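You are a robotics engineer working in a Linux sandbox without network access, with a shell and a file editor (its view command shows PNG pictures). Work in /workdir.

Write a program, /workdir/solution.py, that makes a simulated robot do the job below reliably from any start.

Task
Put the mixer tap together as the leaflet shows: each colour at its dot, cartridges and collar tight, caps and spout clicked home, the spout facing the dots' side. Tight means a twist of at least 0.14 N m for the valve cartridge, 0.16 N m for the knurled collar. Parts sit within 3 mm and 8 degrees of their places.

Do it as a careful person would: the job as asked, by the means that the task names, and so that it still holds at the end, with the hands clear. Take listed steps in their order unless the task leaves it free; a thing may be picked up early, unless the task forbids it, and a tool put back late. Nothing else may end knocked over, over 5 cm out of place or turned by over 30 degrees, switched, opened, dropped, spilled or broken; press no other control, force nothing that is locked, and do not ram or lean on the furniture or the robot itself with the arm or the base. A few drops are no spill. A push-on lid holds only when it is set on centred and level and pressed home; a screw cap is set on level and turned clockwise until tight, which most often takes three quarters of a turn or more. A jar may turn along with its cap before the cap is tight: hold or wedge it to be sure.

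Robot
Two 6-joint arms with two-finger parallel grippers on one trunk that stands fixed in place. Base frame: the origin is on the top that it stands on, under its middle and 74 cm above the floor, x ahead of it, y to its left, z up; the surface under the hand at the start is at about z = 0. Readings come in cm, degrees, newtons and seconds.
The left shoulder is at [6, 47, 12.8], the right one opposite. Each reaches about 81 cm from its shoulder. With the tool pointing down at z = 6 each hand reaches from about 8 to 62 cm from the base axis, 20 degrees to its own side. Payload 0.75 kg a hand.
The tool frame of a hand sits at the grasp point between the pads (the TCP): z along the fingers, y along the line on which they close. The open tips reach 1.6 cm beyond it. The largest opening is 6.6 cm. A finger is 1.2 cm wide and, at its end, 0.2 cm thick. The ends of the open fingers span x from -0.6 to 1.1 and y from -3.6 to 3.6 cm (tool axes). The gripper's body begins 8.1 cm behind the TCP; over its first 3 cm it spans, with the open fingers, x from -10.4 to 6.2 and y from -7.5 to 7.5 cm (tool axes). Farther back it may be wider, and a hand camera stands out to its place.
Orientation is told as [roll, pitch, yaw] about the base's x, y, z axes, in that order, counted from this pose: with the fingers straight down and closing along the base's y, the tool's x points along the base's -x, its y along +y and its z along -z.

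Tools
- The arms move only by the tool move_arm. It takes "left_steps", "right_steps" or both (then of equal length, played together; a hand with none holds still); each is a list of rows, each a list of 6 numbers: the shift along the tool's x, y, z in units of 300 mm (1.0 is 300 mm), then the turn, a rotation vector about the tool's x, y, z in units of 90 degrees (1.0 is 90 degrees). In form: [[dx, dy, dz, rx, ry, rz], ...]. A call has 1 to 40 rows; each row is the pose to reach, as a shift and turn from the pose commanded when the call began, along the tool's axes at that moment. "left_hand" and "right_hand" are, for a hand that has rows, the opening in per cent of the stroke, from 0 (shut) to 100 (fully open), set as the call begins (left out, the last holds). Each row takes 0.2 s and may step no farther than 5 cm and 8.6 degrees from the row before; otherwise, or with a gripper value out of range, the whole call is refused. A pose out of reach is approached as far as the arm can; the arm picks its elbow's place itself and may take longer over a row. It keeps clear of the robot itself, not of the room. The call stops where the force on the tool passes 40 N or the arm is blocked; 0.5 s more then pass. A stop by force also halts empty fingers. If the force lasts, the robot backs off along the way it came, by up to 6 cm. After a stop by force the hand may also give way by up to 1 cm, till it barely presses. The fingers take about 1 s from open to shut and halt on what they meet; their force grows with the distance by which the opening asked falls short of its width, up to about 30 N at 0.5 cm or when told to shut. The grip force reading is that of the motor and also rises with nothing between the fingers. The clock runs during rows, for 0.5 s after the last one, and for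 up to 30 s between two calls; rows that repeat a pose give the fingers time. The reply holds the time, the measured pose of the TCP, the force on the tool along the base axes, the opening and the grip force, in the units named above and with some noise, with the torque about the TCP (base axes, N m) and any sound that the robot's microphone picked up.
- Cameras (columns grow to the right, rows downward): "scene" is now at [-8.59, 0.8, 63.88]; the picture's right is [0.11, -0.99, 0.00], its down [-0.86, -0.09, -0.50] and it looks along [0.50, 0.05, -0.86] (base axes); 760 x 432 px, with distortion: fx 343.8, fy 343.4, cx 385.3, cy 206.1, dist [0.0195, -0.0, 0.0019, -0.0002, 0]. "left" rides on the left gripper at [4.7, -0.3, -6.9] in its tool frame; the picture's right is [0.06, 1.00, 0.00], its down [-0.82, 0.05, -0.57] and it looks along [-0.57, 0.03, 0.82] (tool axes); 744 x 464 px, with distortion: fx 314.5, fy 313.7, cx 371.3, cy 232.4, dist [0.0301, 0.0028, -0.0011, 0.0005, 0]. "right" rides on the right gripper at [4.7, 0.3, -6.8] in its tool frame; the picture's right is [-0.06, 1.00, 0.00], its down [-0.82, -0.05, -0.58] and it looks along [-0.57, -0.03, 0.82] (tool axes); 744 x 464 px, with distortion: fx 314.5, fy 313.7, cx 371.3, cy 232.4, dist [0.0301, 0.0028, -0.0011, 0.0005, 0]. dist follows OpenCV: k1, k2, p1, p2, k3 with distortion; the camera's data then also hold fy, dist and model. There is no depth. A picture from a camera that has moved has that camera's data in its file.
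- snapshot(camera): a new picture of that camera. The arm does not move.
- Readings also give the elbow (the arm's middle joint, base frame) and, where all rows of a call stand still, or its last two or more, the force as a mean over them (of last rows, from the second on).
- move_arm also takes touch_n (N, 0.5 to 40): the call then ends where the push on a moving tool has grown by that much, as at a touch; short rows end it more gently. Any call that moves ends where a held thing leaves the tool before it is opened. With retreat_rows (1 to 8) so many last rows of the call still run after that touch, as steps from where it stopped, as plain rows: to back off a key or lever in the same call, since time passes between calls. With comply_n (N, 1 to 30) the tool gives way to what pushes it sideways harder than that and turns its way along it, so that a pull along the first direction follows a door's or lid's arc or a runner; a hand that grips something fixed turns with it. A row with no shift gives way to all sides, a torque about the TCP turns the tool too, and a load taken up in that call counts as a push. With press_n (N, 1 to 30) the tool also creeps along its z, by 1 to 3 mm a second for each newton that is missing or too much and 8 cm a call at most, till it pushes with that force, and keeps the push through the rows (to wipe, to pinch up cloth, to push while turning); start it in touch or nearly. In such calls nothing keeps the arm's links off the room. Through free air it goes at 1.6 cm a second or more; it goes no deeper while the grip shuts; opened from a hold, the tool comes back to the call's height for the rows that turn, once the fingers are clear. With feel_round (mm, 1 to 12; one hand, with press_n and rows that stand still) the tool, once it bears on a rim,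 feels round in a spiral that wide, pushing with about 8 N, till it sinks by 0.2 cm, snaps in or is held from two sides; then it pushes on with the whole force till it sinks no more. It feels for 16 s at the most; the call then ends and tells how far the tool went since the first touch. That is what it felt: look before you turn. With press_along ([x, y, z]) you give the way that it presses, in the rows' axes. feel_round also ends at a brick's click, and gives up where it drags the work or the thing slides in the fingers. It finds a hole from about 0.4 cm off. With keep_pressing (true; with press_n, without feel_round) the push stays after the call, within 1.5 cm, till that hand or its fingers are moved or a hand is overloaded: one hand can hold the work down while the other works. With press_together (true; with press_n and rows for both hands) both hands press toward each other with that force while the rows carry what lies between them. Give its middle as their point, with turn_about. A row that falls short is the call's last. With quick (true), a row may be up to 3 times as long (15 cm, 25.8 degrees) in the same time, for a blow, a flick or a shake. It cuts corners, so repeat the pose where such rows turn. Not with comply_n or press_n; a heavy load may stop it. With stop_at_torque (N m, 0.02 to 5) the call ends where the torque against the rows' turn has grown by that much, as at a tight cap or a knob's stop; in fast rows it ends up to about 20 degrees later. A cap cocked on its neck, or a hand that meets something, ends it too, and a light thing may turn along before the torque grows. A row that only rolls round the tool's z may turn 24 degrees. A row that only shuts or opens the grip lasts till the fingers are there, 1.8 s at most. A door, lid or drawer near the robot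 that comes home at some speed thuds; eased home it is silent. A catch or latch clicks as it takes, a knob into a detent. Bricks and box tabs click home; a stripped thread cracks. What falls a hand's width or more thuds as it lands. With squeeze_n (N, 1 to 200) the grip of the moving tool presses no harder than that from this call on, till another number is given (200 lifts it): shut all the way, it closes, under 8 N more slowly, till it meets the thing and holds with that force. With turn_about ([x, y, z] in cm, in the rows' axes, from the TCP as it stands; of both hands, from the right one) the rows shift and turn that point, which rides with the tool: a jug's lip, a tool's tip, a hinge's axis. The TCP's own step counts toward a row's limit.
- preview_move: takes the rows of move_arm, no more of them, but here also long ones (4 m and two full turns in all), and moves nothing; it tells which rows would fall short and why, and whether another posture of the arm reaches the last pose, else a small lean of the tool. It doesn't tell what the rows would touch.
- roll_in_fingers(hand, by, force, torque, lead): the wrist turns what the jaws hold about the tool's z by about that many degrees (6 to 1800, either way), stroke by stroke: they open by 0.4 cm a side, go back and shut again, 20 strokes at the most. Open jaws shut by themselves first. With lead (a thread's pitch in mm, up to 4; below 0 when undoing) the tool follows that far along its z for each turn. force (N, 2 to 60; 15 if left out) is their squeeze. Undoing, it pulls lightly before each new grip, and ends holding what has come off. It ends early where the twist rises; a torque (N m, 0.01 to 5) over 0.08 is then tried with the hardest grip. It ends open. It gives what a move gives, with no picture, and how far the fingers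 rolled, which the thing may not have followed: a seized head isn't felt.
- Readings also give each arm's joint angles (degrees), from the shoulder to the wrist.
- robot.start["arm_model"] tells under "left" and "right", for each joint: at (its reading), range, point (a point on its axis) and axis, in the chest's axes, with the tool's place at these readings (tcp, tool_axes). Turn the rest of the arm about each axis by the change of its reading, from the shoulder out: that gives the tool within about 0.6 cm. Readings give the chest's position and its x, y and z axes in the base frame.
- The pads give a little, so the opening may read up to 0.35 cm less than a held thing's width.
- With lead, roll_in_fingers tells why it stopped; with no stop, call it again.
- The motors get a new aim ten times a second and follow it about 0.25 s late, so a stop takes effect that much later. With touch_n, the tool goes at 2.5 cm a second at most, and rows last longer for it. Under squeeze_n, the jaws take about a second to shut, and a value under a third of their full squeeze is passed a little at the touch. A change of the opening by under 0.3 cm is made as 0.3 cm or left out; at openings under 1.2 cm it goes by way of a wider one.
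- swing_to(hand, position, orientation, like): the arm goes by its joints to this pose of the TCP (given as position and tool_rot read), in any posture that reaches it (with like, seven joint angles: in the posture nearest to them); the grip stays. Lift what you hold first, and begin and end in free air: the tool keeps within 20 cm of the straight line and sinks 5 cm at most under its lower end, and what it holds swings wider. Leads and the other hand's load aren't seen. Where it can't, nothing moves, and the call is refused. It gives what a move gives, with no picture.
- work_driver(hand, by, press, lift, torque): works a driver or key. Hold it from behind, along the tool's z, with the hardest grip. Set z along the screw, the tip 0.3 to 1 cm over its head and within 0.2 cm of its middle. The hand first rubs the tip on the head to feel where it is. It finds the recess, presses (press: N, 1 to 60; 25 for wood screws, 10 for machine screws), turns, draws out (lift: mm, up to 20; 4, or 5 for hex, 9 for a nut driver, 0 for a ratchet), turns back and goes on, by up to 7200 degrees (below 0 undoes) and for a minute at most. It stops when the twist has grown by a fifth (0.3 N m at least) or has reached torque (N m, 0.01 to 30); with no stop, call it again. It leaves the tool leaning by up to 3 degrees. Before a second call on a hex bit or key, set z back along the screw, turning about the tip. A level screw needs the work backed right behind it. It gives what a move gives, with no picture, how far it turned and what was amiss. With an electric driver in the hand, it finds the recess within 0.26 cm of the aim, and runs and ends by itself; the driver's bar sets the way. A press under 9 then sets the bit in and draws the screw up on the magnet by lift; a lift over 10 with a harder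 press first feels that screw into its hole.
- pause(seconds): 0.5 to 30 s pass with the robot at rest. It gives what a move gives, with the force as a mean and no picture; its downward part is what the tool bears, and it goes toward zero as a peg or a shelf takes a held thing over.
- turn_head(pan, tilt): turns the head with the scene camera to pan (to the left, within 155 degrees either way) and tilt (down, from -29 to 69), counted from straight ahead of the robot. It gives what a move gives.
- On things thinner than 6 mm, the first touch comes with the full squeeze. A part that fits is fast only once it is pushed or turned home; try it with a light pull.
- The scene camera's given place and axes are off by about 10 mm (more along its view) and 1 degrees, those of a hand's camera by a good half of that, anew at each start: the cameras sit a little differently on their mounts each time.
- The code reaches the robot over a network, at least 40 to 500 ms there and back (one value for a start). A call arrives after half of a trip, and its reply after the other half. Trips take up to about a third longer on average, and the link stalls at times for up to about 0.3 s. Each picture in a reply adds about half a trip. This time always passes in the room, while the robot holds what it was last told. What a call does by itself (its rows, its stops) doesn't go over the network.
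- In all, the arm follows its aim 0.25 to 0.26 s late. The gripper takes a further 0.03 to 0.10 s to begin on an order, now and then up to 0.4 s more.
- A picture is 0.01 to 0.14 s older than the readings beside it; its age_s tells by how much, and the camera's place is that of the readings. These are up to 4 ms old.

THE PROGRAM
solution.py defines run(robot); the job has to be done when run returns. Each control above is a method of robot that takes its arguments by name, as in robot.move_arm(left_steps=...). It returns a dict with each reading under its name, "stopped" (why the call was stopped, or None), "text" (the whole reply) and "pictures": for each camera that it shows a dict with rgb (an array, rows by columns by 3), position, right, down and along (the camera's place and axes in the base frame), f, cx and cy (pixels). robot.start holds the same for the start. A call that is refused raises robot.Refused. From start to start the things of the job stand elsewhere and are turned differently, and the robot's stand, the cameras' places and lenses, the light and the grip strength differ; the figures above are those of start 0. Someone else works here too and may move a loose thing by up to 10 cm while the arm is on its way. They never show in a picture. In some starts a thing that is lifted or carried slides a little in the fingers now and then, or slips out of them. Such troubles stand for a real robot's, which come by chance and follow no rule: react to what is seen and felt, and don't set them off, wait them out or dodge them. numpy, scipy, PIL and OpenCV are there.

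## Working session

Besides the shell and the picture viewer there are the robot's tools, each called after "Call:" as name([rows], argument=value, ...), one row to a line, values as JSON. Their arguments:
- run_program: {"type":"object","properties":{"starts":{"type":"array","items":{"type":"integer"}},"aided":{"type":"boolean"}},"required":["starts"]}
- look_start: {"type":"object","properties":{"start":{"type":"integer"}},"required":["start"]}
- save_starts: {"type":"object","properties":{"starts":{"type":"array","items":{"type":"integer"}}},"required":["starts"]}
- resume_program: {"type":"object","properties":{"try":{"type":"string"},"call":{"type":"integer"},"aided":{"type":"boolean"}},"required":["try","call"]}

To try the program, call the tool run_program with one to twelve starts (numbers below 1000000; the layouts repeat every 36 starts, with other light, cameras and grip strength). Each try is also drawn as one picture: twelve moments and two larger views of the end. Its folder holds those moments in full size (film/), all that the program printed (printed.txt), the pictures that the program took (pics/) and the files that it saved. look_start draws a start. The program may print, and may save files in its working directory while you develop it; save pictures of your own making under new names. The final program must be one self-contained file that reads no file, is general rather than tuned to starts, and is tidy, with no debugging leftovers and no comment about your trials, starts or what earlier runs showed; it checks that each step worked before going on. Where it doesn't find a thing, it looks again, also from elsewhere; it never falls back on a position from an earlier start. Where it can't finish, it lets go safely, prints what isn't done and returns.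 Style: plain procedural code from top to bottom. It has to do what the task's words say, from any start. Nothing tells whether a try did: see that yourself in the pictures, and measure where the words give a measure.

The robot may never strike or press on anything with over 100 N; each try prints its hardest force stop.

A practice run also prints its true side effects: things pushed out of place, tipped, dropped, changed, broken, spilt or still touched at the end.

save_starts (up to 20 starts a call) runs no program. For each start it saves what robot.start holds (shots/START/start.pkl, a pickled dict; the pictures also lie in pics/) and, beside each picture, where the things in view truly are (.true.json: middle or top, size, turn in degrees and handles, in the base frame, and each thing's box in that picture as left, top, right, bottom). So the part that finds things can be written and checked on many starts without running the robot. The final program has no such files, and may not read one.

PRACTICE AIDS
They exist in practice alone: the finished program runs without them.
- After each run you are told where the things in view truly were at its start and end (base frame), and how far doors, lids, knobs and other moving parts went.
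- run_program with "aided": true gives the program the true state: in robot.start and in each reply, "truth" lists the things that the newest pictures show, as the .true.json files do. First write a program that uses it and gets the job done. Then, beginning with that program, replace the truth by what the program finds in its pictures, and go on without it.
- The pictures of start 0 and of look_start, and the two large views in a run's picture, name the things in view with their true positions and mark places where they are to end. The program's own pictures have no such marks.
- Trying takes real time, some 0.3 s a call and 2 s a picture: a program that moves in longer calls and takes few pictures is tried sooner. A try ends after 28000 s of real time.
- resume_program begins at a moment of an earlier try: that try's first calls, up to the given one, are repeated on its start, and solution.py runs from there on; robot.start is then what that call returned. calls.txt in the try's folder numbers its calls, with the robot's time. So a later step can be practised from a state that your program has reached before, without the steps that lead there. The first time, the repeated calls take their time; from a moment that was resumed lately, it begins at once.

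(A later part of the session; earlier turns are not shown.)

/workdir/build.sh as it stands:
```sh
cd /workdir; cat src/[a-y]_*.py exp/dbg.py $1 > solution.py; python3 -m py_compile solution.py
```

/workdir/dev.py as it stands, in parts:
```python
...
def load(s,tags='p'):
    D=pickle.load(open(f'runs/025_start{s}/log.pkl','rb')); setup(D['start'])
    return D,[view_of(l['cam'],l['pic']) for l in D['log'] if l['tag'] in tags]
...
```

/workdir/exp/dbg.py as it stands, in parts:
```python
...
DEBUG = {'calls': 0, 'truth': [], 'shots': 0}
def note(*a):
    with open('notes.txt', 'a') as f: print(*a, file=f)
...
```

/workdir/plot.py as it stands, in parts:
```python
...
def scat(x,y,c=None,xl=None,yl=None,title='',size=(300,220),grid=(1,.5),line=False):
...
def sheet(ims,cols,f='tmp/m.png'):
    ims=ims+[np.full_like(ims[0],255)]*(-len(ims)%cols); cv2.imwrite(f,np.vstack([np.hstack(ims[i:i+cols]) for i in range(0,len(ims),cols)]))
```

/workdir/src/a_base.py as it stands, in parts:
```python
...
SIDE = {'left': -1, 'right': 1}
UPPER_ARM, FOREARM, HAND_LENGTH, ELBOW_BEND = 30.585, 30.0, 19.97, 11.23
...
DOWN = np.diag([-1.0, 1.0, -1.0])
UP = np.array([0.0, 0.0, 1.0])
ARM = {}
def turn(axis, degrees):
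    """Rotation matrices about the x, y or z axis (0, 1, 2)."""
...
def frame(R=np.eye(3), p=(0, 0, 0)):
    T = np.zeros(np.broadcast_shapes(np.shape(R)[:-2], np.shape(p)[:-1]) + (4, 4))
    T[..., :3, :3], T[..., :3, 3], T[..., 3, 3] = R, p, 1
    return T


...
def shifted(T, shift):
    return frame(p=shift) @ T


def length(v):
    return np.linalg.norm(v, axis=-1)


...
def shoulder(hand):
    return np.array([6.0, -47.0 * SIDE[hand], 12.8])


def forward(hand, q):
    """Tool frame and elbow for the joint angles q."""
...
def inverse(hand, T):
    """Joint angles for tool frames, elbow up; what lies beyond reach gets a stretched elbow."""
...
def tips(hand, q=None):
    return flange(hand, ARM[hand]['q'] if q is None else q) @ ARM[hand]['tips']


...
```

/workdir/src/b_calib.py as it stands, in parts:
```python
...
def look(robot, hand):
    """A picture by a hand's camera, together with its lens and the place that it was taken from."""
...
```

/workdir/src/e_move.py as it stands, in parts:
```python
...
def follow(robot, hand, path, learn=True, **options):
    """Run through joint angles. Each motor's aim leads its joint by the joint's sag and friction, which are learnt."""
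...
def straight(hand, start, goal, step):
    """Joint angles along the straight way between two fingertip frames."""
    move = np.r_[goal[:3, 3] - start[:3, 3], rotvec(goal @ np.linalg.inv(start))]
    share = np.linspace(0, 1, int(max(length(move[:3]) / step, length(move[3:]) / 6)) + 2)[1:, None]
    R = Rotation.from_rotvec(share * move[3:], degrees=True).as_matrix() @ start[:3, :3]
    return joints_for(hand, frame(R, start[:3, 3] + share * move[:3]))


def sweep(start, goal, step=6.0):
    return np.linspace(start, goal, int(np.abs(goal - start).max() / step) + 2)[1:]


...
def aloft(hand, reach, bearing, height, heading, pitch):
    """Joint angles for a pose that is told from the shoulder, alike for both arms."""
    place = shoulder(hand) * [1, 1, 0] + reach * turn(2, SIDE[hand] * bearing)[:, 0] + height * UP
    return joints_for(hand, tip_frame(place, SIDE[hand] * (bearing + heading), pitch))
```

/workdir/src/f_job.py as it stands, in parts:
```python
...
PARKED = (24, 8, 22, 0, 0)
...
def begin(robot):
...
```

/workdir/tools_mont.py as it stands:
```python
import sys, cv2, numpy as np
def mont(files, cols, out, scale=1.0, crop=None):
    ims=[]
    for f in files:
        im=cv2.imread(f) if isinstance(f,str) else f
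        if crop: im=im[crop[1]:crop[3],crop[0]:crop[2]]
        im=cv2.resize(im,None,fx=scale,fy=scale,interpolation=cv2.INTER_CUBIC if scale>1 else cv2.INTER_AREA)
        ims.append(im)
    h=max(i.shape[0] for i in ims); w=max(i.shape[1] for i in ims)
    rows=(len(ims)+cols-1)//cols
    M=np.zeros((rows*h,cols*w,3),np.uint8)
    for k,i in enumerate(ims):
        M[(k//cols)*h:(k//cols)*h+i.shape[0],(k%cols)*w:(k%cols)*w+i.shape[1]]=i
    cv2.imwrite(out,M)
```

```bash
cd /workdir; cat > t7.py <<'E'
from dev import *
for s in range(3):
  for h in SIDE:
    R=[r for r in pickle.load(open(f'runs/034_start{s}/mov.pkl','rb')) if r['h']==h]; E=[]
    for i,r in enumerate(R):
        if r['tag']=='arrive':
            T=forward(h,r['q'])[0]@frame(p=[.38,0,1.6]); e=np.array([(forward(h,x['q'])[0]@frame(p=[.38,0,1.6]))[:3,3]-T[:3,3]+dz*UP for x,dz in zip(R[i+1:i+7],np.cumsum([.6,.6,1.3,.4,.4,.3]))])
            u=(T[:3,3]-shoulder(h))*[1,1,0]; u/=length(u); E.append(e@np.c_[u,np.cross(UP,u),UP])
    E=np.array(E); print(s,h,'radial',E[:,2:,0].mean(1),'\n   tang',E[:,2:,1].mean(1),'\n   z',E[:,2:,2].mean(1),'within',(E[:,2:]-E[:,2:].mean(1,keepdims=True)).std((0,1)))
E
python3 t7.py
```

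```text
0 left radial [ 0.01  0.01 -0.04 -0.01  0.01  0.02  0.06  0.07  0.05  0.01 -0.05 -0.04] 
   tang [-0.16 -0.17 -0.15 -0.15 -0.17 -0.22 -0.2  -0.33 -0.31 -0.39 -0.31  0.02] 
   z [ 0.07  0.03  0.09  0.07 -0.2  -0.25 -0.61 -0.36 -0.75 -0.86  0.09  0.12] within [0.02 0.11 0.07]
0 right radial [-0.01  0.04 -0.01  0.01  0.07  0.05  0.08  0.13  0.07  0.04 -0.    0.03] 
   tang [0.18 0.16 0.14 0.1  0.14 0.22 0.01 0.14 0.01 0.17 0.29 0.07] 
   z [ 0.17  0.16  0.19  0.15 -0.12 -0.23 -0.43 -0.4  -0.64 -0.63  0.11  0.1 ] within [0.02 0.05 0.05]
1 left radial [0.08 0.14 0.08 0.13 0.12 0.15 0.17 0.18 0.21 0.15 0.18 0.13] 
   tang [-0.05 -0.07 -0.21 -0.22 -0.04  0.03 -0.02 -0.08 -0.35 -0.34 -0.22 -0.05] 
   z [ 0.09  0.11  0.05  0.13 -0.23 -0.28 -0.46 -0.49 -0.26 -0.66  0.11  0.12] within [0.03 0.08 0.09]
1 right radial [-0.02 -0.09  0.01 -0.04  0.03 -0.01  0.05  0.02  0.06  0.01  0.01 -0.04] 
   tang [ 0.02  0.05  0.1   0.05  0.13  0.   -0.03  0.    0.07  0.07  0.03  0.03] 
   z [ 0.2   0.17  0.28  0.24 -0.2  -0.25 -0.34 -0.26 -0.49 -0.49  0.21  0.16] within [0.03 0.05 0.08]
2 left radial [ 0.02 -0.01 -0.01 -0.01  0.05  0.06  0.12  0.06 -0.05 -0.04 -0.15 -0.16] 
   tang [-0.03  0.04  0.03  0.16  0.03 -0.03 -0.03 -0.06  0.02 -0.    0.2   0.01] 
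   z [-0.02 -0.02 -0.05 -0.08 -0.38 -0.16 -0.8  -0.68 -0.58 -0.53 -0.02 -0.05] within [0.09 0.05 0.17]
2 right radial [0.03 0.07 0.   0.08 0.11 0.1  0.15 0.12 0.16 0.18 0.06 0.06] 
   tang [ 0.    0.03  0.14  0.07 -0.01  0.1   0.2   0.1   0.02  0.05  0.16  0.07] 
   z [ 0.1  -0.01 -0.08  0.1  -0.33 -0.36 -0.37 -0.44 -0.77 -0.74  0.09 -0.1 ] within [0.04 0.06 0.06]
```

```bash
cd /workdir; cat > exp/m16.py <<'E'

def run(robot):
    begin(robot); rng=np.random.default_rng(0); R=[]; last={}
    global drive, take_readings
    plain=drive; tr=take_readings
    def take_readings(hand,reply):
        tr(hand,reply); last.update(j=np.array(reply[hand+'_joint angles']),p=np.array(reply[hand+'_position']),r=np.array(reply[hand+'_tool_rot']),t=reply['time_s'])
    def drive(robot,hand,aims,**o):
        q0,c0=ARM[hand]['q'].copy(),ARM[hand]['command'].copy(); ok=plain(robot,hand,aims,**o)
        R.append(dict(last,h=hand,q0=q0,c0=c0,aims=np.array(aims),q=ARM[hand]['q'].copy(),F=ARM[hand]['force'],M=ARM[hand]['torque'],tag=DEBUG.get('tag'),ok=ok)); return ok
    for hand in SIDE:
        T=forward(hand,aloft(hand,28,15,23,0,0))[0]
        r=robot.swing_to(hand=hand,position=T[:3,3].tolist(),orientation=Rotation.from_matrix(T[:3,:3]@DOWN).as_euler('xyz',degrees=True).tolist())
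        take_readings(hand,r); ARM[hand]['command']=inverse(hand,T); note(hand,ARM[hand]['command'],ARM[hand]['q'],r['text'][:1500])
        for r,b,hd in ((22,25,0),(30,30,-40),(38,40,30),(46,25,20),(50,50,0),(52,35,10),(42,55,-100)):
            DEBUG['tag']='far'; follow(robot,hand,sweep(ARM[hand]['q'],aloft(hand,r-2,b,21,hd,0)),learn=False); T=tips(hand); u=turn(2,SIDE[hand]*b)
            for d in [(1,0,0),(.6,0,0),(.4,0,0),(0,0,-1),(0,0,-.6),(0,0,-.4),(0,.8,0),(0,.4,0),(0,0,.8),(0,0,.4),(0,-.8,0),(0,-.4,0),(-.8,0,0),(-.4,0,0)]:
                T=shifted(T,u@d); DEBUG['tag']='slow'; follow(robot,hand,straight(hand,tips(hand),T,.35),learn=False); R[-1]['goal']=T
            R[-1]['snap']=look(robot,hand)['q']
        DEBUG['tag']='far'; follow(robot,hand,sweep(ARM[hand]['q'],aloft(hand,*PARKED)),learn=False)
    pickle.dump(R,open('mov.pkl','wb'))
E
sh build.sh exp/m16.py
```

```text
(no output)
```

Call:
run_program(starts=[3,4,5])

```text
start 3: the program ran to its end; ended at 343 s after 230 calls; force stops 0; side effects: none; picture: runs/035_start3/film.png
truly, at the start (base frame, cm): seat seal middle [17.6, 12.7, 0.4], turned -127.0 degrees; base ring middle [8.1, 30.8, 0.4], turned 179.0 degrees; valve shroud middle [54.3, 33.6, 1.7], turned 74.0 degrees; cross handle middle [22.3, 20.5, 0.8], turned 82.0 degrees; seat seal middle [15.8, 19.2, 0.4], turned -2.0 degrees; base ring middle [21.2, -30.9, 0.4], turned 109.0 degrees; valve shroud middle [1.4, -25.5, 1.7], turned 16.0 degrees; cross handle middle [35.9, -14.6, 0.8], turned 136.0 degrees; flow strainer middle [43.8, -9.3, 0.4], turned -63.0 degrees; spout bush middle [37.4, -27.0, 0.7], turned 8.0 degrees; spout seal middle [26.6, 33.4, 0.4], turned 107.0 degrees; valve cartridge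 middle [48.5, 21.5, 1.4], turned -65.0 degrees; index cap middle [18.2, -18.0, 0.6], turned -5.0 degrees; valve cartridge middle [39.3, 40.9, 1.4], turned 72.0 degrees; index cap middle [43.9, 15.8, 0.6], turned -150.0 degrees; knurled collar middle [31.1, 27.1, 0.9], turned -69.0 degrees
truly, at the end (base frame, cm): seat seal middle [17.6, 12.7, 0.4], turned -127.0 degrees; base ring middle [8.1, 30.8, 0.4], turned 179.0 degrees; valve shroud middle [54.3, 33.6, 1.7], turned 74.0 degrees; cross handle middle [22.3, 20.5, 0.8], turned 82.0 degrees; seat seal middle [15.8, 19.2, 0.4], turned -2.0 degrees; base ring middle [21.2, -30.9, 0.4], turned 109.0 degrees; valve shroud middle [1.4, -25.5, 1.7], turned 16.0 degrees; cross handle middle [35.9, -14.6, 0.8], turned 136.0 degrees; flow strainer middle [43.8, -9.3, 0.4], turned -63.0 degrees; spout bush middle [37.4, -27.0, 0.7], turned 8.0 degrees; spout seal middle [26.6, 33.4, 0.4], turned 107.0 degrees; valve cartridge middle [48.5, 21.5, 1.4], turned -65.0 degrees; index cap middle [18.2, -18.0, 0.6], turned -5.0 degrees; valve cartridge middle [39.3, 40.9, 1.4], turned 72.0 degrees; index cap middle [43.9, 15.8, 0.6], turned -150.0 degrees; knurled collar middle [31.1, 27.1, 0.9], turned -69.0 degrees

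start 4: the program ran to its end; ended at 333 s after 230 calls; force stops 0; side effects: none; picture: runs/035_start4/film.png
truly, at the start (base frame, cm): seat seal middle [16.6, 29.8, 0.4], turned 30.0 degrees; base ring middle [19.7, 60.2, 0.4], turned 13.0 degrees; valve shroud middle [12.1, 15.4, 1.7], turned 166.0 degrees; cross handle middle [36.0, 57.5, 0.8], turned 43.0 degrees; seat seal middle [42.9, 7.1, 0.4], turned 109.0 degrees; base ring middle [12.8, -12.6, 0.4], turned 43.0 degrees; valve shroud middle [30.4, -22.6, 1.7], turned -63.0 degrees; cross handle middle [1.5, 11.2, 0.8], turned -141.0 degrees; flow strainer middle [21.4, 11.5, 0.4], turned 141.0 degrees; spout bush middle [39.9, 16.5, 0.7], turned 162.0 degrees; spout seal middle [39.5, 32.7, 0.4], turned -53.0 degrees; valve cartridge middle [25.5, 41.9, 1.4], turned 176.0 degrees; index cap middle [13.2, 3.5, 0.6], turned 100.0 degrees; valve cartridge middle [49.3, 53.8, 1.4], turned -14.0 degrees; index cap middle [-0.6, 36.0, 0.6], turned 68.0 degrees; knurled collar middle [23.7, 50.5, 0.9], turned 100.0 degrees
truly, at the end (base frame, cm): seat seal middle [16.6, 29.8, 0.4], turned 30.0 degrees; base ring middle [19.7, 60.2, 0.4], turned 13.0 degrees; valve shroud middle [12.1, 15.4, 1.7], turned 166.0 degrees; cross handle middle [36.0, 57.5, 0.8], turned 43.0 degrees; seat seal middle [42.9, 7.1, 0.4], turned 109.0 degrees; base ring middle [12.8, -12.6, 0.4], turned 43.0 degrees; valve shroud middle [30.4, -22.6, 1.7], turned -63.0 degrees; cross handle middle [1.5, 11.2, 0.8], turned -141.0 degrees; flow strainer middle [21.4, 11.5, 0.4], turned 141.0 degrees; spout bush middle [39.9, 16.5, 0.7], turned 162.0 degrees; spout seal middle [39.5, 32.7, 0.4], turned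 -53.0 degrees; valve cartridge middle [25.5, 41.9, 1.4], turned 176.0 degrees; index cap middle [13.2, 3.5, 0.6], turned 100.0 degrees; valve cartridge middle [49.3, 53.8, 1.4], turned -14.0 degrees; index cap middle [-0.6, 36.0, 0.6], turned 68.0 degrees; knurled collar middle [23.7, 50.5, 0.9], turned 100.0 degrees

start 5: the program ran to its end; ended at 379 s after 230 calls; force stops 0; side effects: none; picture: runs/035_start5/film.png
truly, at the start (base frame, cm): seat seal middle [19.8, 19.5, 0.4], turned -52.0 degrees; base ring middle [59.1, 43.0, 0.4], turned 168.0 degrees; valve shroud middle [27.0, 30.3, 1.7], turned -124.0 degrees; cross handle middle [22.1, 39.1, 0.8], turned 90.0 degrees; seat seal middle [28.1, -22.4, 0.4], turned -39.0 degrees; base ring middle [11.9, 11.2, 0.4], turned -154.0 degrees; valve shroud middle [36.2, -28.3, 1.7], turned -160.0 degrees; cross handle middle [35.6, -6.6, 0.8], turned 110.0 degrees; flow strainer middle [32.8, 48.0, 0.4], turned 64.0 degrees; spout bush middle [6.1, -24.7, 0.7], turned -25.0 degrees; spout seal middle [47.0, 4.1, 0.4], turned -62.0 degrees; valve cartridge middle [49.4, 31.9, 1.4], turned -65.0 degrees; index cap middle [40.6, -14.0, 0.6], turned 130.0 degrees; valve cartridge middle [40.0, 59.6, 1.4], turned 106.0 degrees; index cap middle [35.7, 30.3, 0.6], turned -11.0 degrees; knurled collar middle [48.0, 52.1, 0.9], turned 119.0 degrees
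truly, at the end (base frame, cm): seat seal middle [19.8, 19.5, 0.4], turned -52.0 degrees; base ring middle [59.1, 43.0, 0.4], turned 168.0 degrees; valve shroud middle [27.0, 30.3, 1.7], turned -124.0 degrees; cross handle middle [22.1, 39.1, 0.8], turned 90.0 degrees; seat seal middle [28.1, -22.4, 0.4], turned -39.0 degrees; base ring middle [11.9, 11.2, 0.4], turned -154.0 degrees; valve shroud middle [36.2, -28.3, 1.7], turned -160.0 degrees; cross handle middle [35.6, -6.6, 0.8], turned 110.0 degrees; flow strainer middle [32.8, 48.0, 0.4], turned 64.0 degrees; spout bush middle [6.1, -24.7, 0.7], turned -25.0 degrees; spout seal middle [47.0, 4.1, 0.4], turned -62.0 degrees; valve cartridge middle [49.4, 31.9, 1.4], turned -65.0 degrees; index cap middle [40.6, -14.0, 0.6], turned 130.0 degrees; valve cartridge middle [40.0, 59.6, 1.4], turned 106.0 degrees; index cap middle [35.7, 30.3, 0.6], turned -11.0 degrees; knurled collar middle [48.0, 52.1, 0.9], turned 119.0 degrees
```

```bash
cd /workdir; head -c 1500 runs/035_start3/notes.txt; cat > t6.py <<'E'
from dev import *
from plot import *
ims=[[] for j in range(6)]
for k,(s,h) in enumerate([(s,h) for s in (3,4,5) for h in SIDE]):
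    R=[r for r in pickle.load(open(f'runs/035_start{s}/mov.pkl','rb')) if r['h']==h]
    J=np.array([r['j'][[0,1,3,4,5,6]] for r in R]); q=np.array([r['q'] for r in R]); A=np.array([r['aims'][-1] for r in R]); tag=np.array([r['tag'] for r in R])
    print(s,h,all(r['ok'] for r in R),'J-q',(J-q).mean(0),(J-q).std(0),'snap-J',np.std([r['snap']-r['j'][[0,1,3,4,5,6]] for r in R if 'snap' in r],0),'snap-q',np.std([r['snap']-r['q'] for r in R if 'snap' in r],0))
    dq=np.diff(J,axis=0,prepend=J[:1]); L=A-J; T,el=forward(h,q); reach=length((T[:,:3,3]-shoulder(h))[:,:2]); u=tag=='slow'
    for j in range(6): ims[j].append(scat((np.sign(dq[:,j])*np.log10(1+np.abs(dq[:,j])/.05))[u]+np.random.randn(u.sum())*.03,L[u,j],reach[u],(-2.2,2.2),(-2.1,1.1),f's{s} {h} j{j}',(260,200)))
sheet(sum(ims,[]),6)
E
python3 t6.py 2>&1 | tail -8
```

```text
left [ 15.   -14.22 101.88  -0.    92.34   0.  ] [ 14.8  -14.26 102.93   0.2   92.03  -0.4 ] time_s: 7.0
left_position: [33.18, 39.75, 24.07]
left_tool_rot: [-0.2, 0.7, -15.2]
left_ft_force: [-4.1, 1.1, -4.1]
left_wrist_torque: [-0.09, -0.14, -0.02]
left_gripper_width: 6.6
left_grip_force: 0.0
left_joint angles: [14.8, -14.3, 0.0, 103.0, 0.2, 92.0, -0.4]
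left_elbow: [4.4, 47.39, 43.29]
right_position: [30.35, -43.88, 23.88]
right_tool_rot: [1.0, -0.9, 7.9]
right_ft_force: [3.7, 2.0, 3.2]
right_wrist_torque: [-0.1, 0.17, -0.03]
right_gripper_width: 6.6
right_grip_force: 0.1
right_joint angles: [6.5, -22.0, 0.0, 110.1, 1.0, 91.1, -1.4]
right_elbow: [0.3, -47.59, 42.8]
chest position: [-0.01, 0.0, 12.79]
chest axes: [[1.0, 0.0, 0.0], [0.0, 1.0, 0.0], [0.0, 0.0, 1.0]]
head pan, tilt: [1.1, 56.8]
right [ 15.   -14.22 101.88  -0.    92.34   0.  ] [ 14.89 -14.14 102.89  -0.    92.24  -0.01] time_s: 176.4
left_position: [30.0, 43.46, 23.53]
left_tool_rot: [-0.1, 0.1, -7.8]
left_ft_force: [5.3, -1.1, 1.6]
left_wrist_torque: [-0.11, -0.13, -0.01]
left_gripper_width: 6.6
left_grip_force: 0.0
left_joint angles: [8.3, -21.9, 0.0, 110.7, 0.1, 91.4, 0.4]
left_elbow: [0.4, 47.81, 42.92]
right_position: [33.15, -39.78, 24.03]
right_tool_rot: [0.0, 1.0, 14.9]
right_ft_force: [-4.9, -2.0, -3.8]
right_wrist_torque: [0.1, -0.13, 0.0]
right_gripper_width: 6.6
right_grip_force: 0.1
right_joint angles: [14.9, -14.1, 0.0, 102.9, 0.0, 92.3, -0.1]
right_elbow: [4.5, -47.4, 43.39]
chest position: [-0.013 left True J-q [ 0.    0.03 -0.05 -0.    0.06 -0.06] [0.03 0.06 0.1  0.05 0.07 0.05] snap-J [0.03 0.11 0.24 0.04 0.16 0.03] snap-q [0.03 0.12 0.23 0.04 0.13 0.02]
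3 right True J-q [-0.    0.02 -0.04  0.    0.04 -0.05] [0.04 0.05 0.08 0.04 0.07 0.04] snap-J [0.11 0.09 0.08 0.1  0.07 0.12] snap-q [0.1  0.09 0.11 0.05 0.07 0.1 ]
4 left True J-q [-0.    0.02 -0.03 -0.    0.04 -0.05] [0.04 0.05 0.09 0.04 0.06 0.05] snap-J [0.03 0.18 0.3  0.03 0.17 0.06] snap-q [0.05 0.18 0.29 0.03 0.15 0.07]
4 right True J-q [-0.    0.02 -0.03  0.    0.04 -0.05] [0.04 0.05 0.08 0.05 0.07 0.04] snap-J [0.07 0.06 0.12 0.03 0.07 0.05] snap-q [0.03 0.07 0.16 0.04 0.07 0.05]
5 left True J-q [ 0.    0.02 -0.03  0.01  0.04 -0.05] [0.03 0.05 0.09 0.05 0.07 0.04] snap-J [0.06 0.11 0.18 0.04 0.1  0.06] snap-q [0.06 0.1  0.16 0.02 0.08 0.07]
5 right True J-q [-0.    0.02 -0.03  0.01  0.04 -0.05] [0.04 0.04 0.06 0.05 0.05 0.05] snap-J [0.06 0.07 0.06 0.06 0.04 0.06] snap-q [0.08 0.05 0.03 0.04 0.05 0.09]
```

View /workdir/tmp/m.png

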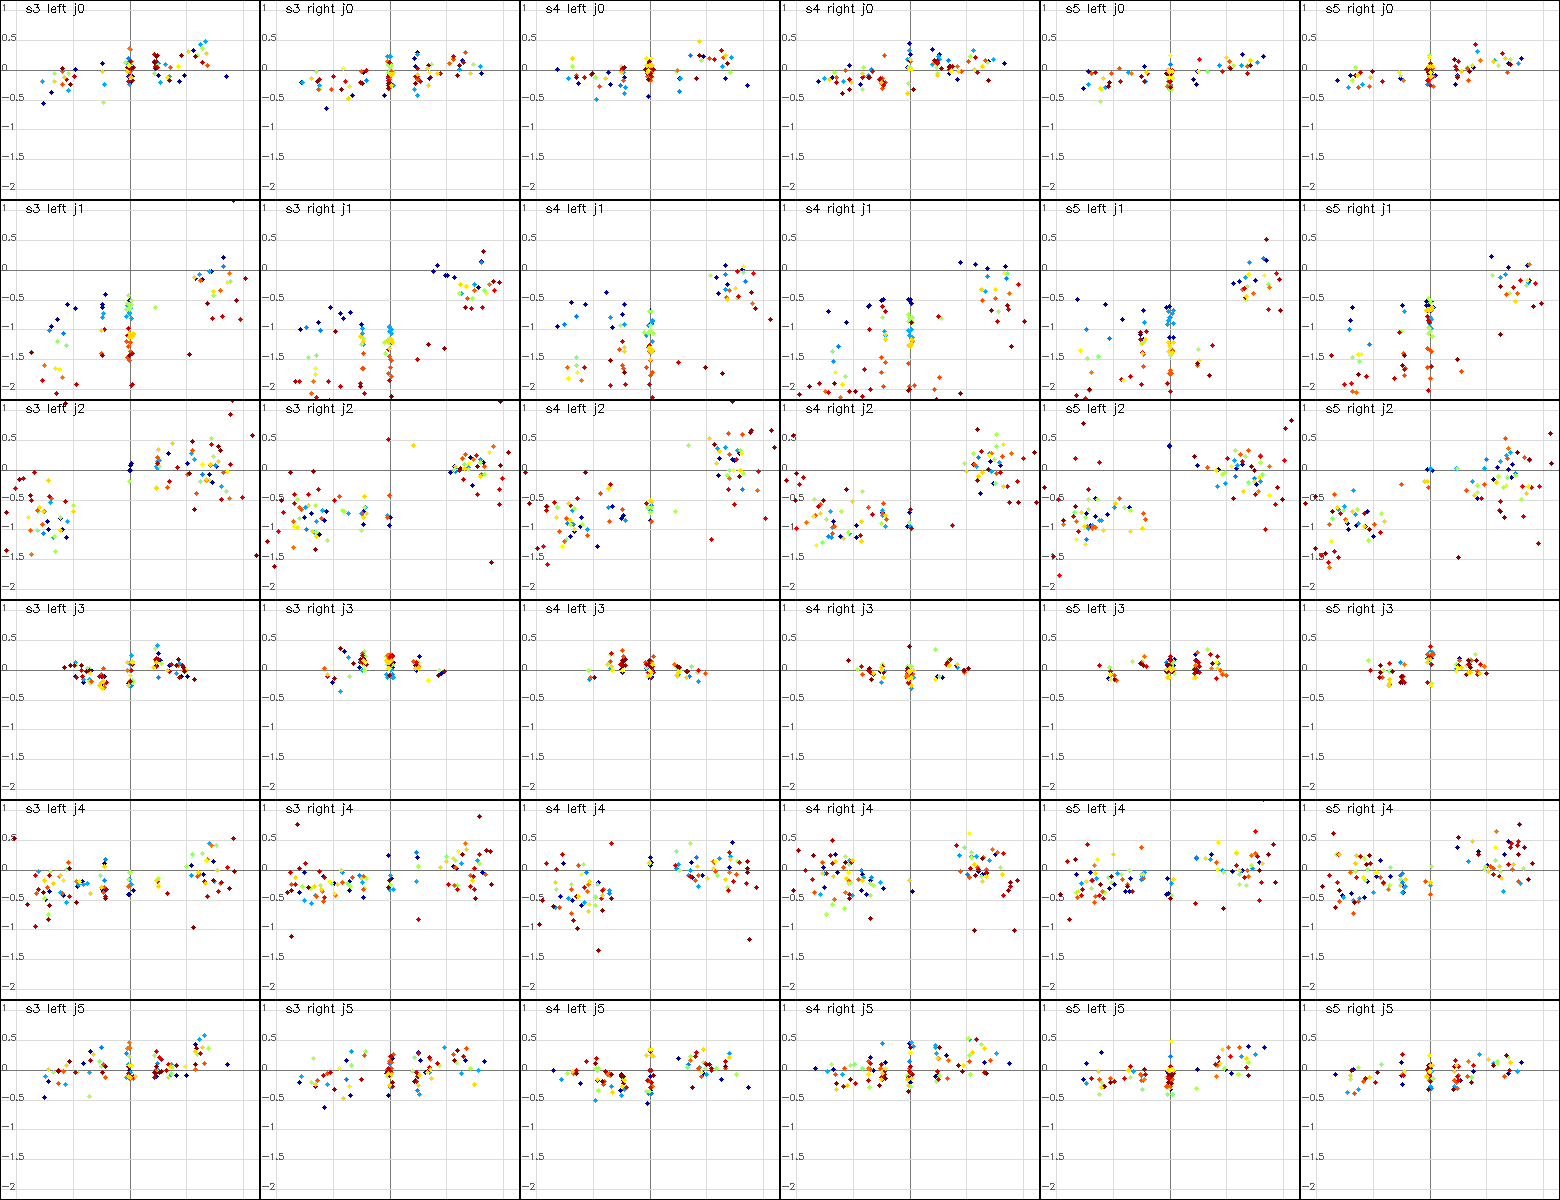

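```bash
cd /workdir; cat > t6.py <<'E'
from dev import *
from plot import *
ims=[]
for k,(s,h) in enumerate([(s,h) for s in (3,4,5) for h in SIDE]):
    R=[r for r in pickle.load(open(f'runs/035_start{s}/mov.pkl','rb')) if r['h']==h]
    J=np.array([r['j'][[0,1,3,4,5,6]] for r in R]); q=np.array([r['q'] for r in R]); A=np.array([r['aims'][-1] for r in R]); tag=np.array([r['tag'] for r in R])
    dq=np.diff(J,axis=0,prepend=J[:1]); L=A-J; T,el=forward(h,q); u=(np.abs(dq)>.25)&(tag=='slow')[:,None]&(J[:,2:3]>45)
    w=T[:,:3,3]-HAND_LENGTH*T[:,:3,2]; wr=length((w-shoulder(h))[:,:2]); er=UPPER_ARM*np.sin(np.radians(q[:,1]+ELBOW_BEND)); sg=np.sign(dq); o=''
    for j,X in ((0,[sg[:,0]]),(1,[er/30,(wr-er)/30,sg[:,1],sg[:,1]*er/30]),(2,[(wr-er)/30,sg[:,2]]),(3,[sg[:,3]]),(4,[sg[:,4]*0+1,sg[:,4]]),(5,[sg[:,5]])):
        X=np.array(X).T; c=np.linalg.lstsq(X[u[:,j]],L[u[:,j],j],rcond=None)[0]; r=L[:,j]-X@c; o+=' j%d %s %.2f'%(j,c,r[u[:,j]].std()); L[:,j]=r
    print(s,h,o); m=u[:,1]&u[:,2]&u[:,4]; print('   corr',np.corrcoef(L[m][:,[1,2,4]].T)[[0,0,1],[1,2,2]], 'j0/j5',np.corrcoef(L[u[:,0]][:,[0,5]].T)[0,1],'lag',np.corrcoef(L[1:,2][u[1:,2]&u[:-1,2]],L[:-1,2][u[1:,2]&u[:-1,2]])[0,1])
E
python3 t6.py 2>&1 | tail -12
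```

```text
3 left  j0 [0.19] 0.19 j1 [-0.8  -0.57  0.49  0.5 ] 0.15 j2 [-0.44  0.41] 0.27 j3 [0.01] 0.09 j4 [-0.09  0.16] 0.20 j5 [0.16] 0.19
   corr [-0.71  0.41 -0.77] j0/j5 0.9337791092712536 lag 0.19124285907010202
3 right  j0 [0.16] 0.14 j1 [-0.83 -0.65  0.48  0.44] 0.13 j2 [-0.38  0.43] 0.21 j3 [0.03] 0.19 j4 [-0.1   0.16] 0.18 j5 [0.16] 0.19
   corr [-0.78  0.49 -0.82] j0/j5 0.7896840417249584 lag 0.30575473230111827
4 left  j0 [0.12] 0.18 j1 [-0.82 -0.62  0.44  0.66] 0.20 j2 [-0.44  0.48] 0.34 j3 [-0.] 0.07 j4 [-0.14  0.17] 0.23 j5 [0.07] 0.16
   corr [-0.88  0.65 -0.76] j0/j5 0.8241617913294729 lag 0.4200133529267489
4 right  j0 [0.11] 0.11 j1 [-0.86 -0.69  0.58  0.35] 0.18 j2 [-0.41  0.51] 0.23 j3 [0.01] 0.05 j4 [-0.01  0.13] 0.23 j5 [0.15] 0.17
   corr [-0.74  0.62 -0.81] j0/j5 0.7225857882486155 lag 0.12526889496983226
5 left  j0 [0.15] 0.12 j1 [-0.89 -0.58  0.47  0.61] 0.17 j2 [-0.44  0.38] 0.29 j3 [0.04] 0.10 j4 [-0.04  0.14] 0.22 j5 [0.15] 0.17
   corr [-0.81  0.72 -0.92] j0/j5 0.5952193064140512 lag 0.32761335176040823
5 right  j0 [0.18] 0.11 j1 [-0.83 -0.59  0.52  0.4 ] 0.16 j2 [-0.49  0.38] 0.28 j3 [0.03] 0.11 j4 [-0.02  0.13] 0.26 j5 [0.11] 0.13
   corr [-0.88  0.74 -0.81] j0/j5 0.8032662765561002 lag 0.384625559982127
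```

```bash
cd /workdir; cat > t6.py <<'E'
from dev import *
from plot import *
def sagf(h,q):
    er=np.sin(np.radians(q[...,1]+ELBOW_BEND)); fr=np.sin(np.radians(q[...,1]+q[...,2])); z=0*er
    return np.stack([z,-.84*er-.62*fr,-.44*fr,z,z-.07,z],-1),np.stack([z+.15,.5+.5*er,z+.43,z+.03,z+.15,z+.14],-1)
ALL=[]
for k,(s,h) in enumerate([(s,h) for s in (3,4,5) for h in SIDE]):
    R=[r for r in pickle.load(open(f'runs/035_start{s}/mov.pkl','rb')) if r['h']==h]
    J=np.array([r['j'][[0,1,3,4,5,6]] for r in R]); A=np.array([r['aims'][-1] for r in R]); dq=np.diff(J,axis=0,prepend=J[:1]); sag,fr=sagf(h,J)
    res=A-J-sag-np.sign(dq)*fr; res[np.abs(dq)<.25]=np.nan
    ALL.append(res[:105].reshape(7,15,6))
ALL=np.array(ALL)
for j in (0,2):
    print('j',j,'mean',np.nanmean(ALL[:,[0,1,2,3,6],:,j],(0,1))); print('    std ',np.nanstd(ALL[:,[0,1,2,3,6],:,j],(0,1)))
print(ALL[0,:,:,2]); print(ALL[1,:,:,2]); print(ALL[:,:,7:9,0].reshape(6,-1))
E
python3 t6.py 2>&1 | grep -v -i warn | tail -26
```

```text
  print('j',j,'mean',np.nanmean(ALL[:,[0,1,2,3,6],:,j],(0,1))); print('    std ',np.nanstd(ALL[:,[0,1,2,3,6],:,j],(0,1)))
  var = nanvar(a, axis=axis, dtype=dtype, out=out, ddof=ddof,
j 0 mean [ 0.07 -0.06  0.04 -0.     nan  0.18  0.   -0.03 -0.04  0.02 -0.02 -0.02  0.   -0.21  0.17]
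    std  [0.2  0.12 0.11 0.17  nan 0.   0.   0.16 0.12 0.19 0.16 0.14 0.17 0.13 0.  ]
j 2 mean [ 0.01 -0.18  0.03  0.03  0.09  0.1   0.09  0.06  0.14 -0.02  0.06  0.04 -0.02  0.03  0.01]
    std  [0.43 0.23 0.19 0.18 0.26 0.22 0.22 0.24 0.24 0.2  0.26 0.28 0.22 0.26 0.18]
[[  nan -0.12 -0.26 -0.13  0.08 -0.2   0.13   nan   nan  0.01  0.06   nan   nan -0.06   nan]
 [ 0.29 -0.2   0.18  0.01 -0.27  0.19  0.28   nan   nan -0.27  0.32   nan   nan  0.09 -0.07]
 [ 0.19 -0.15  0.17  0.07  0.55  0.23 -0.16   nan   nan -0.5  -0.24  0.28   nan -0.34 -0.18]
 [-0.17 -0.55 -0.14 -0.05 -0.02  0.1   0.35 -0.06   nan  0.19  0.39   nan -0.38 -0.47 -0.17]
 [ 1.23  0.55  0.72  0.82  1.19  0.11 -0.48  0.33   nan  0.35  0.42  0.04   nan -0.46  0.44]
 [ 2.18 -0.5   0.13 -3.38 -1.44  0.39  0.34  1.98  0.48  0.68  0.42 -0.07 -0.67  0.58  0.93]
 [ 0.65  0.08  0.24 -0.15  0.16  0.11 -0.15   nan  0.18  0.17  0.69   nan   nan -0.01  0.11]]
[[  nan -0.21  0.15  0.18  0.15 -0.25 -0.02   nan   nan  0.07  0.03   nan   nan  0.22  0.08]
 [ 0.54 -0.13  0.25  0.19  0.19  0.05  0.05   nan   nan -0.19 -0.     nan   nan -0.06 -0.01]
 [ 0.44  0.05  0.38  0.28 -0.06  0.02  0.02  0.19   nan -0.18 -0.31   nan  0.18  0.14  0.11]
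 [-0.52 -0.43  0.01  0.21  0.08  0.28  0.21   nan   nan  0.24  0.06  0.43   nan  0.41  0.2 ]
 [-0.23 -0.17  0.14  0.45 -0.32 -0.4  -0.15  0.55   nan  0.31  0.45 -0.    0.35 -0.13  0.26]
 [ 0.53 -0.34 -0.78 -1.66  1.15  0.08  0.06  0.83  0.02  0.34  0.8  -1.56 -0.48  0.3  -0.57]
 [ 0.28 -0.08 -0.09 -0.15 -0.09  0.04  0.08   nan   nan -0.25  0.28   nan   nan  0.31  0.12]]
[[-0.41 -0.23 -0.04 -0.18  0.09   nan -0.09  0.12 -0.    0.05 -0.08  0.18 -0.04  0.02]
 [-0.21  0.02 -0.08 -0.13 -0.05  0.04  0.14  0.03 -0.02   nan -0.08   nan -0.21 -0.2 ]
 [ 0.16 -0.06  0.01 -0.35  0.22  0.02  0.07 -0.12  0.03  0.08  0.03  0.1   0.35   nan]
 [-0.03 -0.    0.04  0.19 -0.01  0.08  0.01 -0.    0.07 -0.18 -0.32   nan -0.08 -0.14]
 [-0.16  0.12 -0.09 -0.14 -0.38 -0.17  0.09  0.1   0.12 -0.03 -0.12 -0.05 -0.15  0.01]
 [ 0.05 -0.03 -0.04  0.01  0.03 -0.08 -0.19   nan  0.13  0.28 -0.05   nan  0.06 -0.01]]
```

```bash
cd /workdir; cat > exp/m17.py <<'E'

def run(robot):
    begin(robot); hand='right'; R={}
    T=forward(hand,aloft(hand,42,0,22,0,0))[0]
    r=robot.swing_to(hand=hand,position=T[:3,3].tolist(),orientation=Rotation.from_matrix(T[:3,:3]@DOWN).as_euler('xyz',degrees=True).tolist())
    def series(name,rows,n,**o):
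        R[name]=[]
        for k in range(n):
            r=robot.move_arm(right_steps=(np.array(rows)/[30,30,30,90,90,90]).tolist(),**o)
            R[name].append(np.r_[r['right_position'],r['right_tool_rot'],r['right_ft_force'],np.array(r['right_joint angles'])[[0,1,3,4,5,6]],r['time_s']])
    z=lambda d:[0,0,d,0,0,0]; y=lambda d:[0,d,0,0,0,0]
    series('still',[z(0)],12); series('z.3',[z(.3)]*2,12); series('z.03',[z(.03)]*2,12); series('z.3 one',[z(.3)],12)
    series('y.1',[y(.1)]*2,16); series('y.02',[y(.02)]*2,16); series('y.1 long',[y(.1)]*8,12); series('y.5 fine',[y(.05*k) for k in range(1,11)],12); series('y.5',[y(-.5)],16)
    series('up',[z(-1.5*k) for k in range(1,4)],2); series('z1 fine',[z(.05*k) for k in range(1,11)],12)
    pickle.dump(R,open('mov.pkl','wb'))
E
sh build.sh exp/m17.py
```

```text
(no output)
```

Call:
run_program(starts=[5])

```text
start 5: the program ran to its end; ended at 218 s after 137 calls; force stops 0; side effects: none; picture: runs/036_start5/film.png
truly, at the start (base frame, cm): seat seal middle [19.8, 19.5, 0.4], turned -52.0 degrees; base ring middle [59.1, 43.0, 0.4], turned 168.0 degrees; valve shroud middle [27.0, 30.3, 1.7], turned -124.0 degrees; cross handle middle [22.1, 39.1, 0.8], turned 90.0 degrees; seat seal middle [28.1, -22.4, 0.4], turned -39.0 degrees; base ring middle [11.9, 11.2, 0.4], turned -154.0 degrees; valve shroud middle [36.2, -28.3, 1.7], turned -160.0 degrees; cross handle middle [35.6, -6.6, 0.8], turned 110.0 degrees; flow strainer middle [32.8, 48.0, 0.4], turned 64.0 degrees; spout bush middle [6.1, -24.7, 0.7], turned -25.0 degrees; spout seal middle [47.0, 4.1, 0.4], turned -62.0 degrees; valve cartridge middle [49.4, 31.9, 1.4], turned -65.0 degrees; index cap middle [40.6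, -14.0, 0.6], turned 130.0 degrees; valve cartridge middle [40.0, 59.6, 1.4], turned 106.0 degrees; index cap middle [35.7, 30.3, 0.6], turned -11.0 degrees; knurled collar middle [48.0, 52.1, 0.9], turned 119.0 degrees
truly, at the end (base frame, cm): seat seal middle [19.8, 19.5, 0.4], turned -52.0 degrees; base ring middle [59.1, 43.0, 0.4], turned 168.0 degrees; valve shroud middle [27.0, 30.3, 1.7], turned -124.0 degrees; cross handle middle [22.1, 39.1, 0.8], turned 90.0 degrees; seat seal middle [28.1, -22.4, 0.4], turned -39.0 degrees; base ring middle [11.9, 11.2, 0.4], turned -154.0 degrees; valve shroud middle [36.2, -28.3, 1.7], turned -160.0 degrees; cross handle middle [35.6, -6.6, 0.8], turned 110.0 degrees; flow strainer middle [32.8, 48.0, 0.4], turned 64.0 degrees; spout bush middle [6.1, -24.7, 0.7], turned -25.0 degrees; spout seal middle [47.0, 4.1, 0.4], turned -62.0 degrees; valve cartridge middle [49.4, 31.9, 1.4], turned -65.0 degrees; index cap middle [40.6, -14.0, 0.6], turned 130.0 degrees; valve cartridge middle [40.0, 59.6, 1.4], turned 106.0 degrees; index cap middle [35.7, 30.3, 0.6], turned -11.0 degrees; knurled collar middle [48.0, 52.1, 0.9], turned 119.0 degrees
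```

```bash
cd /workdir; cat > t7.py <<'E'
from dev import *
R=pickle.load(open(glob.glob('runs/036*/mov.pkl')[0],'rb'))
for n,a in R.items():
    a=np.array(a); d=np.diff(a,axis=0); print(n,'dt %.1f'%d[:,-1].mean()); 
    print('  dx',d[:,0]); print('  dy',d[:,1]); print('  dz',d[:,2]); print('  Fstd',a[:,6:9].std(0))
E
python3 t7.py
```

```text
still dt 1.0
  dx [0.01 0.01 0.04 0.   0.01 0.01 0.01 0.   0.01 0.   0.01]
  dy [ 0.   -0.01  0.01  0.    0.   -0.01  0.    0.    0.   -0.01  0.  ]
  dz [0.01 0.   0.03 0.01 0.   0.01 0.   0.   0.   0.   0.  ]
  Fstd [0.98 0.46 0.64]
z.3 dt 1.2
  dx [ 0.03 -0.04  0.03  0.04  0.01 -0.04  0.02  0.06 -0.03 -0.02  0.06]
  dy [-0.03  0.   -0.01  0.01 -0.01 -0.02 -0.01  0.02  0.    0.   -0.01]
  dz [-0.46 -0.3  -0.25 -0.38 -0.34 -0.4  -0.23 -0.14 -0.37 -0.32 -0.21]
  Fstd [1.3  0.43 0.69]
z.03 dt 1.2
  dx [-0.1  -0.01 -0.05 -0.01  0.03 -0.01  0.02 -0.01 -0.02 -0.01  0.02]
  dy [ 0.02  0.   -0.01 -0.01  0.    0.   -0.01  0.    0.02  0.    0.  ]
  dz [-0.27 -0.02 -0.06 -0.01 -0.01 -0.01 -0.07 -0.01 -0.06 -0.01 -0.02]
  Fstd [1.24 0.54 0.73]
z.3 one dt 1.0
  dx [ 0.02 -0.04 -0.03  0.03 -0.07  0.02  0.05 -0.07 -0.01  0.04 -0.06]
  dy [-0.06  0.   -0.01  0.    0.   -0.01 -0.01  0.03  0.   -0.02  0.02]
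  dz [-0.3  -0.17 -0.33 -0.28 -0.42 -0.19 -0.25 -0.29 -0.18 -0.26 -0.34]
  Fstd [1.01 0.51 0.4 ]
y.1 dt 1.2
  dx [ 0.    0.    0.   -0.01  0.02 -0.01 -0.03  0.04  0.   -0.03 -0.01  0.04 -0.01  0.01  0.01]
  dy [0.   0.15 0.12 0.11 0.1  0.15 0.06 0.19 0.   0.13 0.1  0.13 0.11 0.01 0.13]
  dz [-0.06 -0.06 -0.01 -0.01 -0.01  0.01 -0.01 -0.01 -0.01 -0.03 -0.01 -0.01 -0.02 -0.01  0.03]
  Fstd [1.41 0.42 1.04]
y.02 dt 1.2
  dx [ 0.   -0.02  0.    0.    0.    0.   -0.02 -0.01  0.    0.    0.    0.    0.    0.    0.  ]
  dy [ 0.01  0.11  0.01  0.    0.    0.01  0.09  0.    0.01  0.    0.01  0.    0.01 -0.02  0.  ]
  dz [-0.01 -0.03 -0.01 -0.01 -0.01  0.    0.   -0.02 -0.01  0.   -0.01  0.   -0.01 -0.01  0.  ]
  Fstd [1.09 0.4  0.71]
y.1 long dt 2.4
  dx [ 0.    0.    0.    0.02  0.   -0.01 -0.01  0.01 -0.02 -0.01 -0.01]
  dy [0.07 0.01 0.23 0.01 0.17 0.06 0.08 0.1  0.08 0.22 0.1 ]
  dz [ 0.   -0.01  0.    0.01 -0.01  0.03 -0.04 -0.02  0.02 -0.03  0.  ]
  Fstd [1.42 0.32 0.82]
y.5 fine dt 2.8
  dx [-0.02 -0.04  0.03  0.05 -0.04  0.   -0.04  0.02  0.    0.05 -0.01]
  dy [0.47 0.5  0.4  0.55 0.53 0.55 0.44 0.44 0.48 0.59 0.48]
  dz [ 0.03  0.    0.05  0.05 -0.12 -0.02  0.03  0.02  0.08 -0.14  0.13]
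  Fstd [1.54 0.44 0.79]
y.5 dt 1.0
  dx [ 0.05  0.09  0.    0.06 -0.01 -0.05  0.07  0.05  0.03 -0.02 -0.06 -0.01 -0.03  0.03 -0.01]
  dy [-0.37 -0.56 -0.54 -0.5  -0.57 -0.5  -0.53 -0.5  -0.5  -0.45 -0.44 -0.53 -0.5  -0.47 -0.38]
  dz [-0.03 -0.05 -0.1  -0.04 -0.1  -0.13  0.   -0.05  0.02 -0.04 -0.12 -0.02 -0.03  0.    0.01]
  Fstd [2.89 0.58 0.96]
up dt 1.4
  dx [0.14]
  dy [-0.1]
  dz [5.27]
  Fstd [2.8 0.4 0.4]
z1 fine dt 2.8
  dx [ 0.04  0.04 -0.06  0.    0.   -0.08 -0.01  0.05 -0.04 -0.02  0.05]
  dy [-0.02 -0.02  0.   -0.01  0.01  0.   -0.01  0.   -0.01  0.    0.01]
  dz [-0.53 -0.61 -0.44 -0.6  -0.58 -0.57 -0.5  -0.33 -0.46 -0.58 -0.29]
  Fstd [1.6  0.45 0.75]
```

```bash
cd /workdir; awk '/== step 14/,/== step 16/' runs/033_start15/notes.txt | cut -c1-330
```

```text
== step 14 calls 695 cpu 76
spout seal middle left [25.61 26.08] cost 0.0 head -45 pitch 0 
  route left 3 -0.1 [15.   15.    5.42]
  locate [ 0.05 -0.06  0.  ] 0.80
  locate [0.04 0.   0.  ] 0.72
  at [ 0.04  0.01 -0.04]
  shut 2.09
  in hand [0.01 0.15 0.  ] 0.31 w 2.09
  route left 3 -0.1 [15.   15.    9.21]
  in hand [ 0.47 -0.16  0.01] 0.16 w 2.3
  down 8.30 [ 0.01 -0.03 -0.48] [ 6.1 -9.8  0.3] 
  down 7.70 [-0.02 -0.02 -0.14] [  6.7 -10.2  -0.4] 
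  down [-0.   -0.06  0.18] [ 2.3 -3.7 -1.6] 
  placed [25.6, 26.5, 0.4] tilt 0 yaw -60.0
== step 15 calls 717 cpu 77
collar middle left [40.18 31.1 ] cost 0.0 head -0 pitch 0 
  route left 3 -0.1 [12.  12.   5.6]
  locate [ 0.05 -0.03  0.  ] 0.63
  locate [0.02 0.   0.  ] 0.62
  at [0.26 0.17 0.3 ]
  shut 4.2
  in hand [-0.06  0.   -0.  ] 0.52 w 4.2
  route left 3 -0.1 [15.   15.    9.16]
  in hand [0. 0. 0.] 0.36 w 4.2
  down 8.30 [ 0.59 -0.16 -0.08] [ 6.2 -9.8  0.2] 
  down 7.70 [ 0.34 -0.36  0.13] [  6.4 -10.5   0. ] 
  down 6.75 [ 0.23 -0.44  0.79] [ 5.1 -8.8  0.5] 
  placed [34.9, 2.3, 7.5] tilt 38 yaw -123.0
  route left 3 -0.3 [10.96 10.33 10.33]
  screwed 90 [ 0.04 -0.02  0.53]
  placed [32.8, -1.2, 6.5] tilt 125 yaw 134.0
== step 16 calls 753 cpu 78
```

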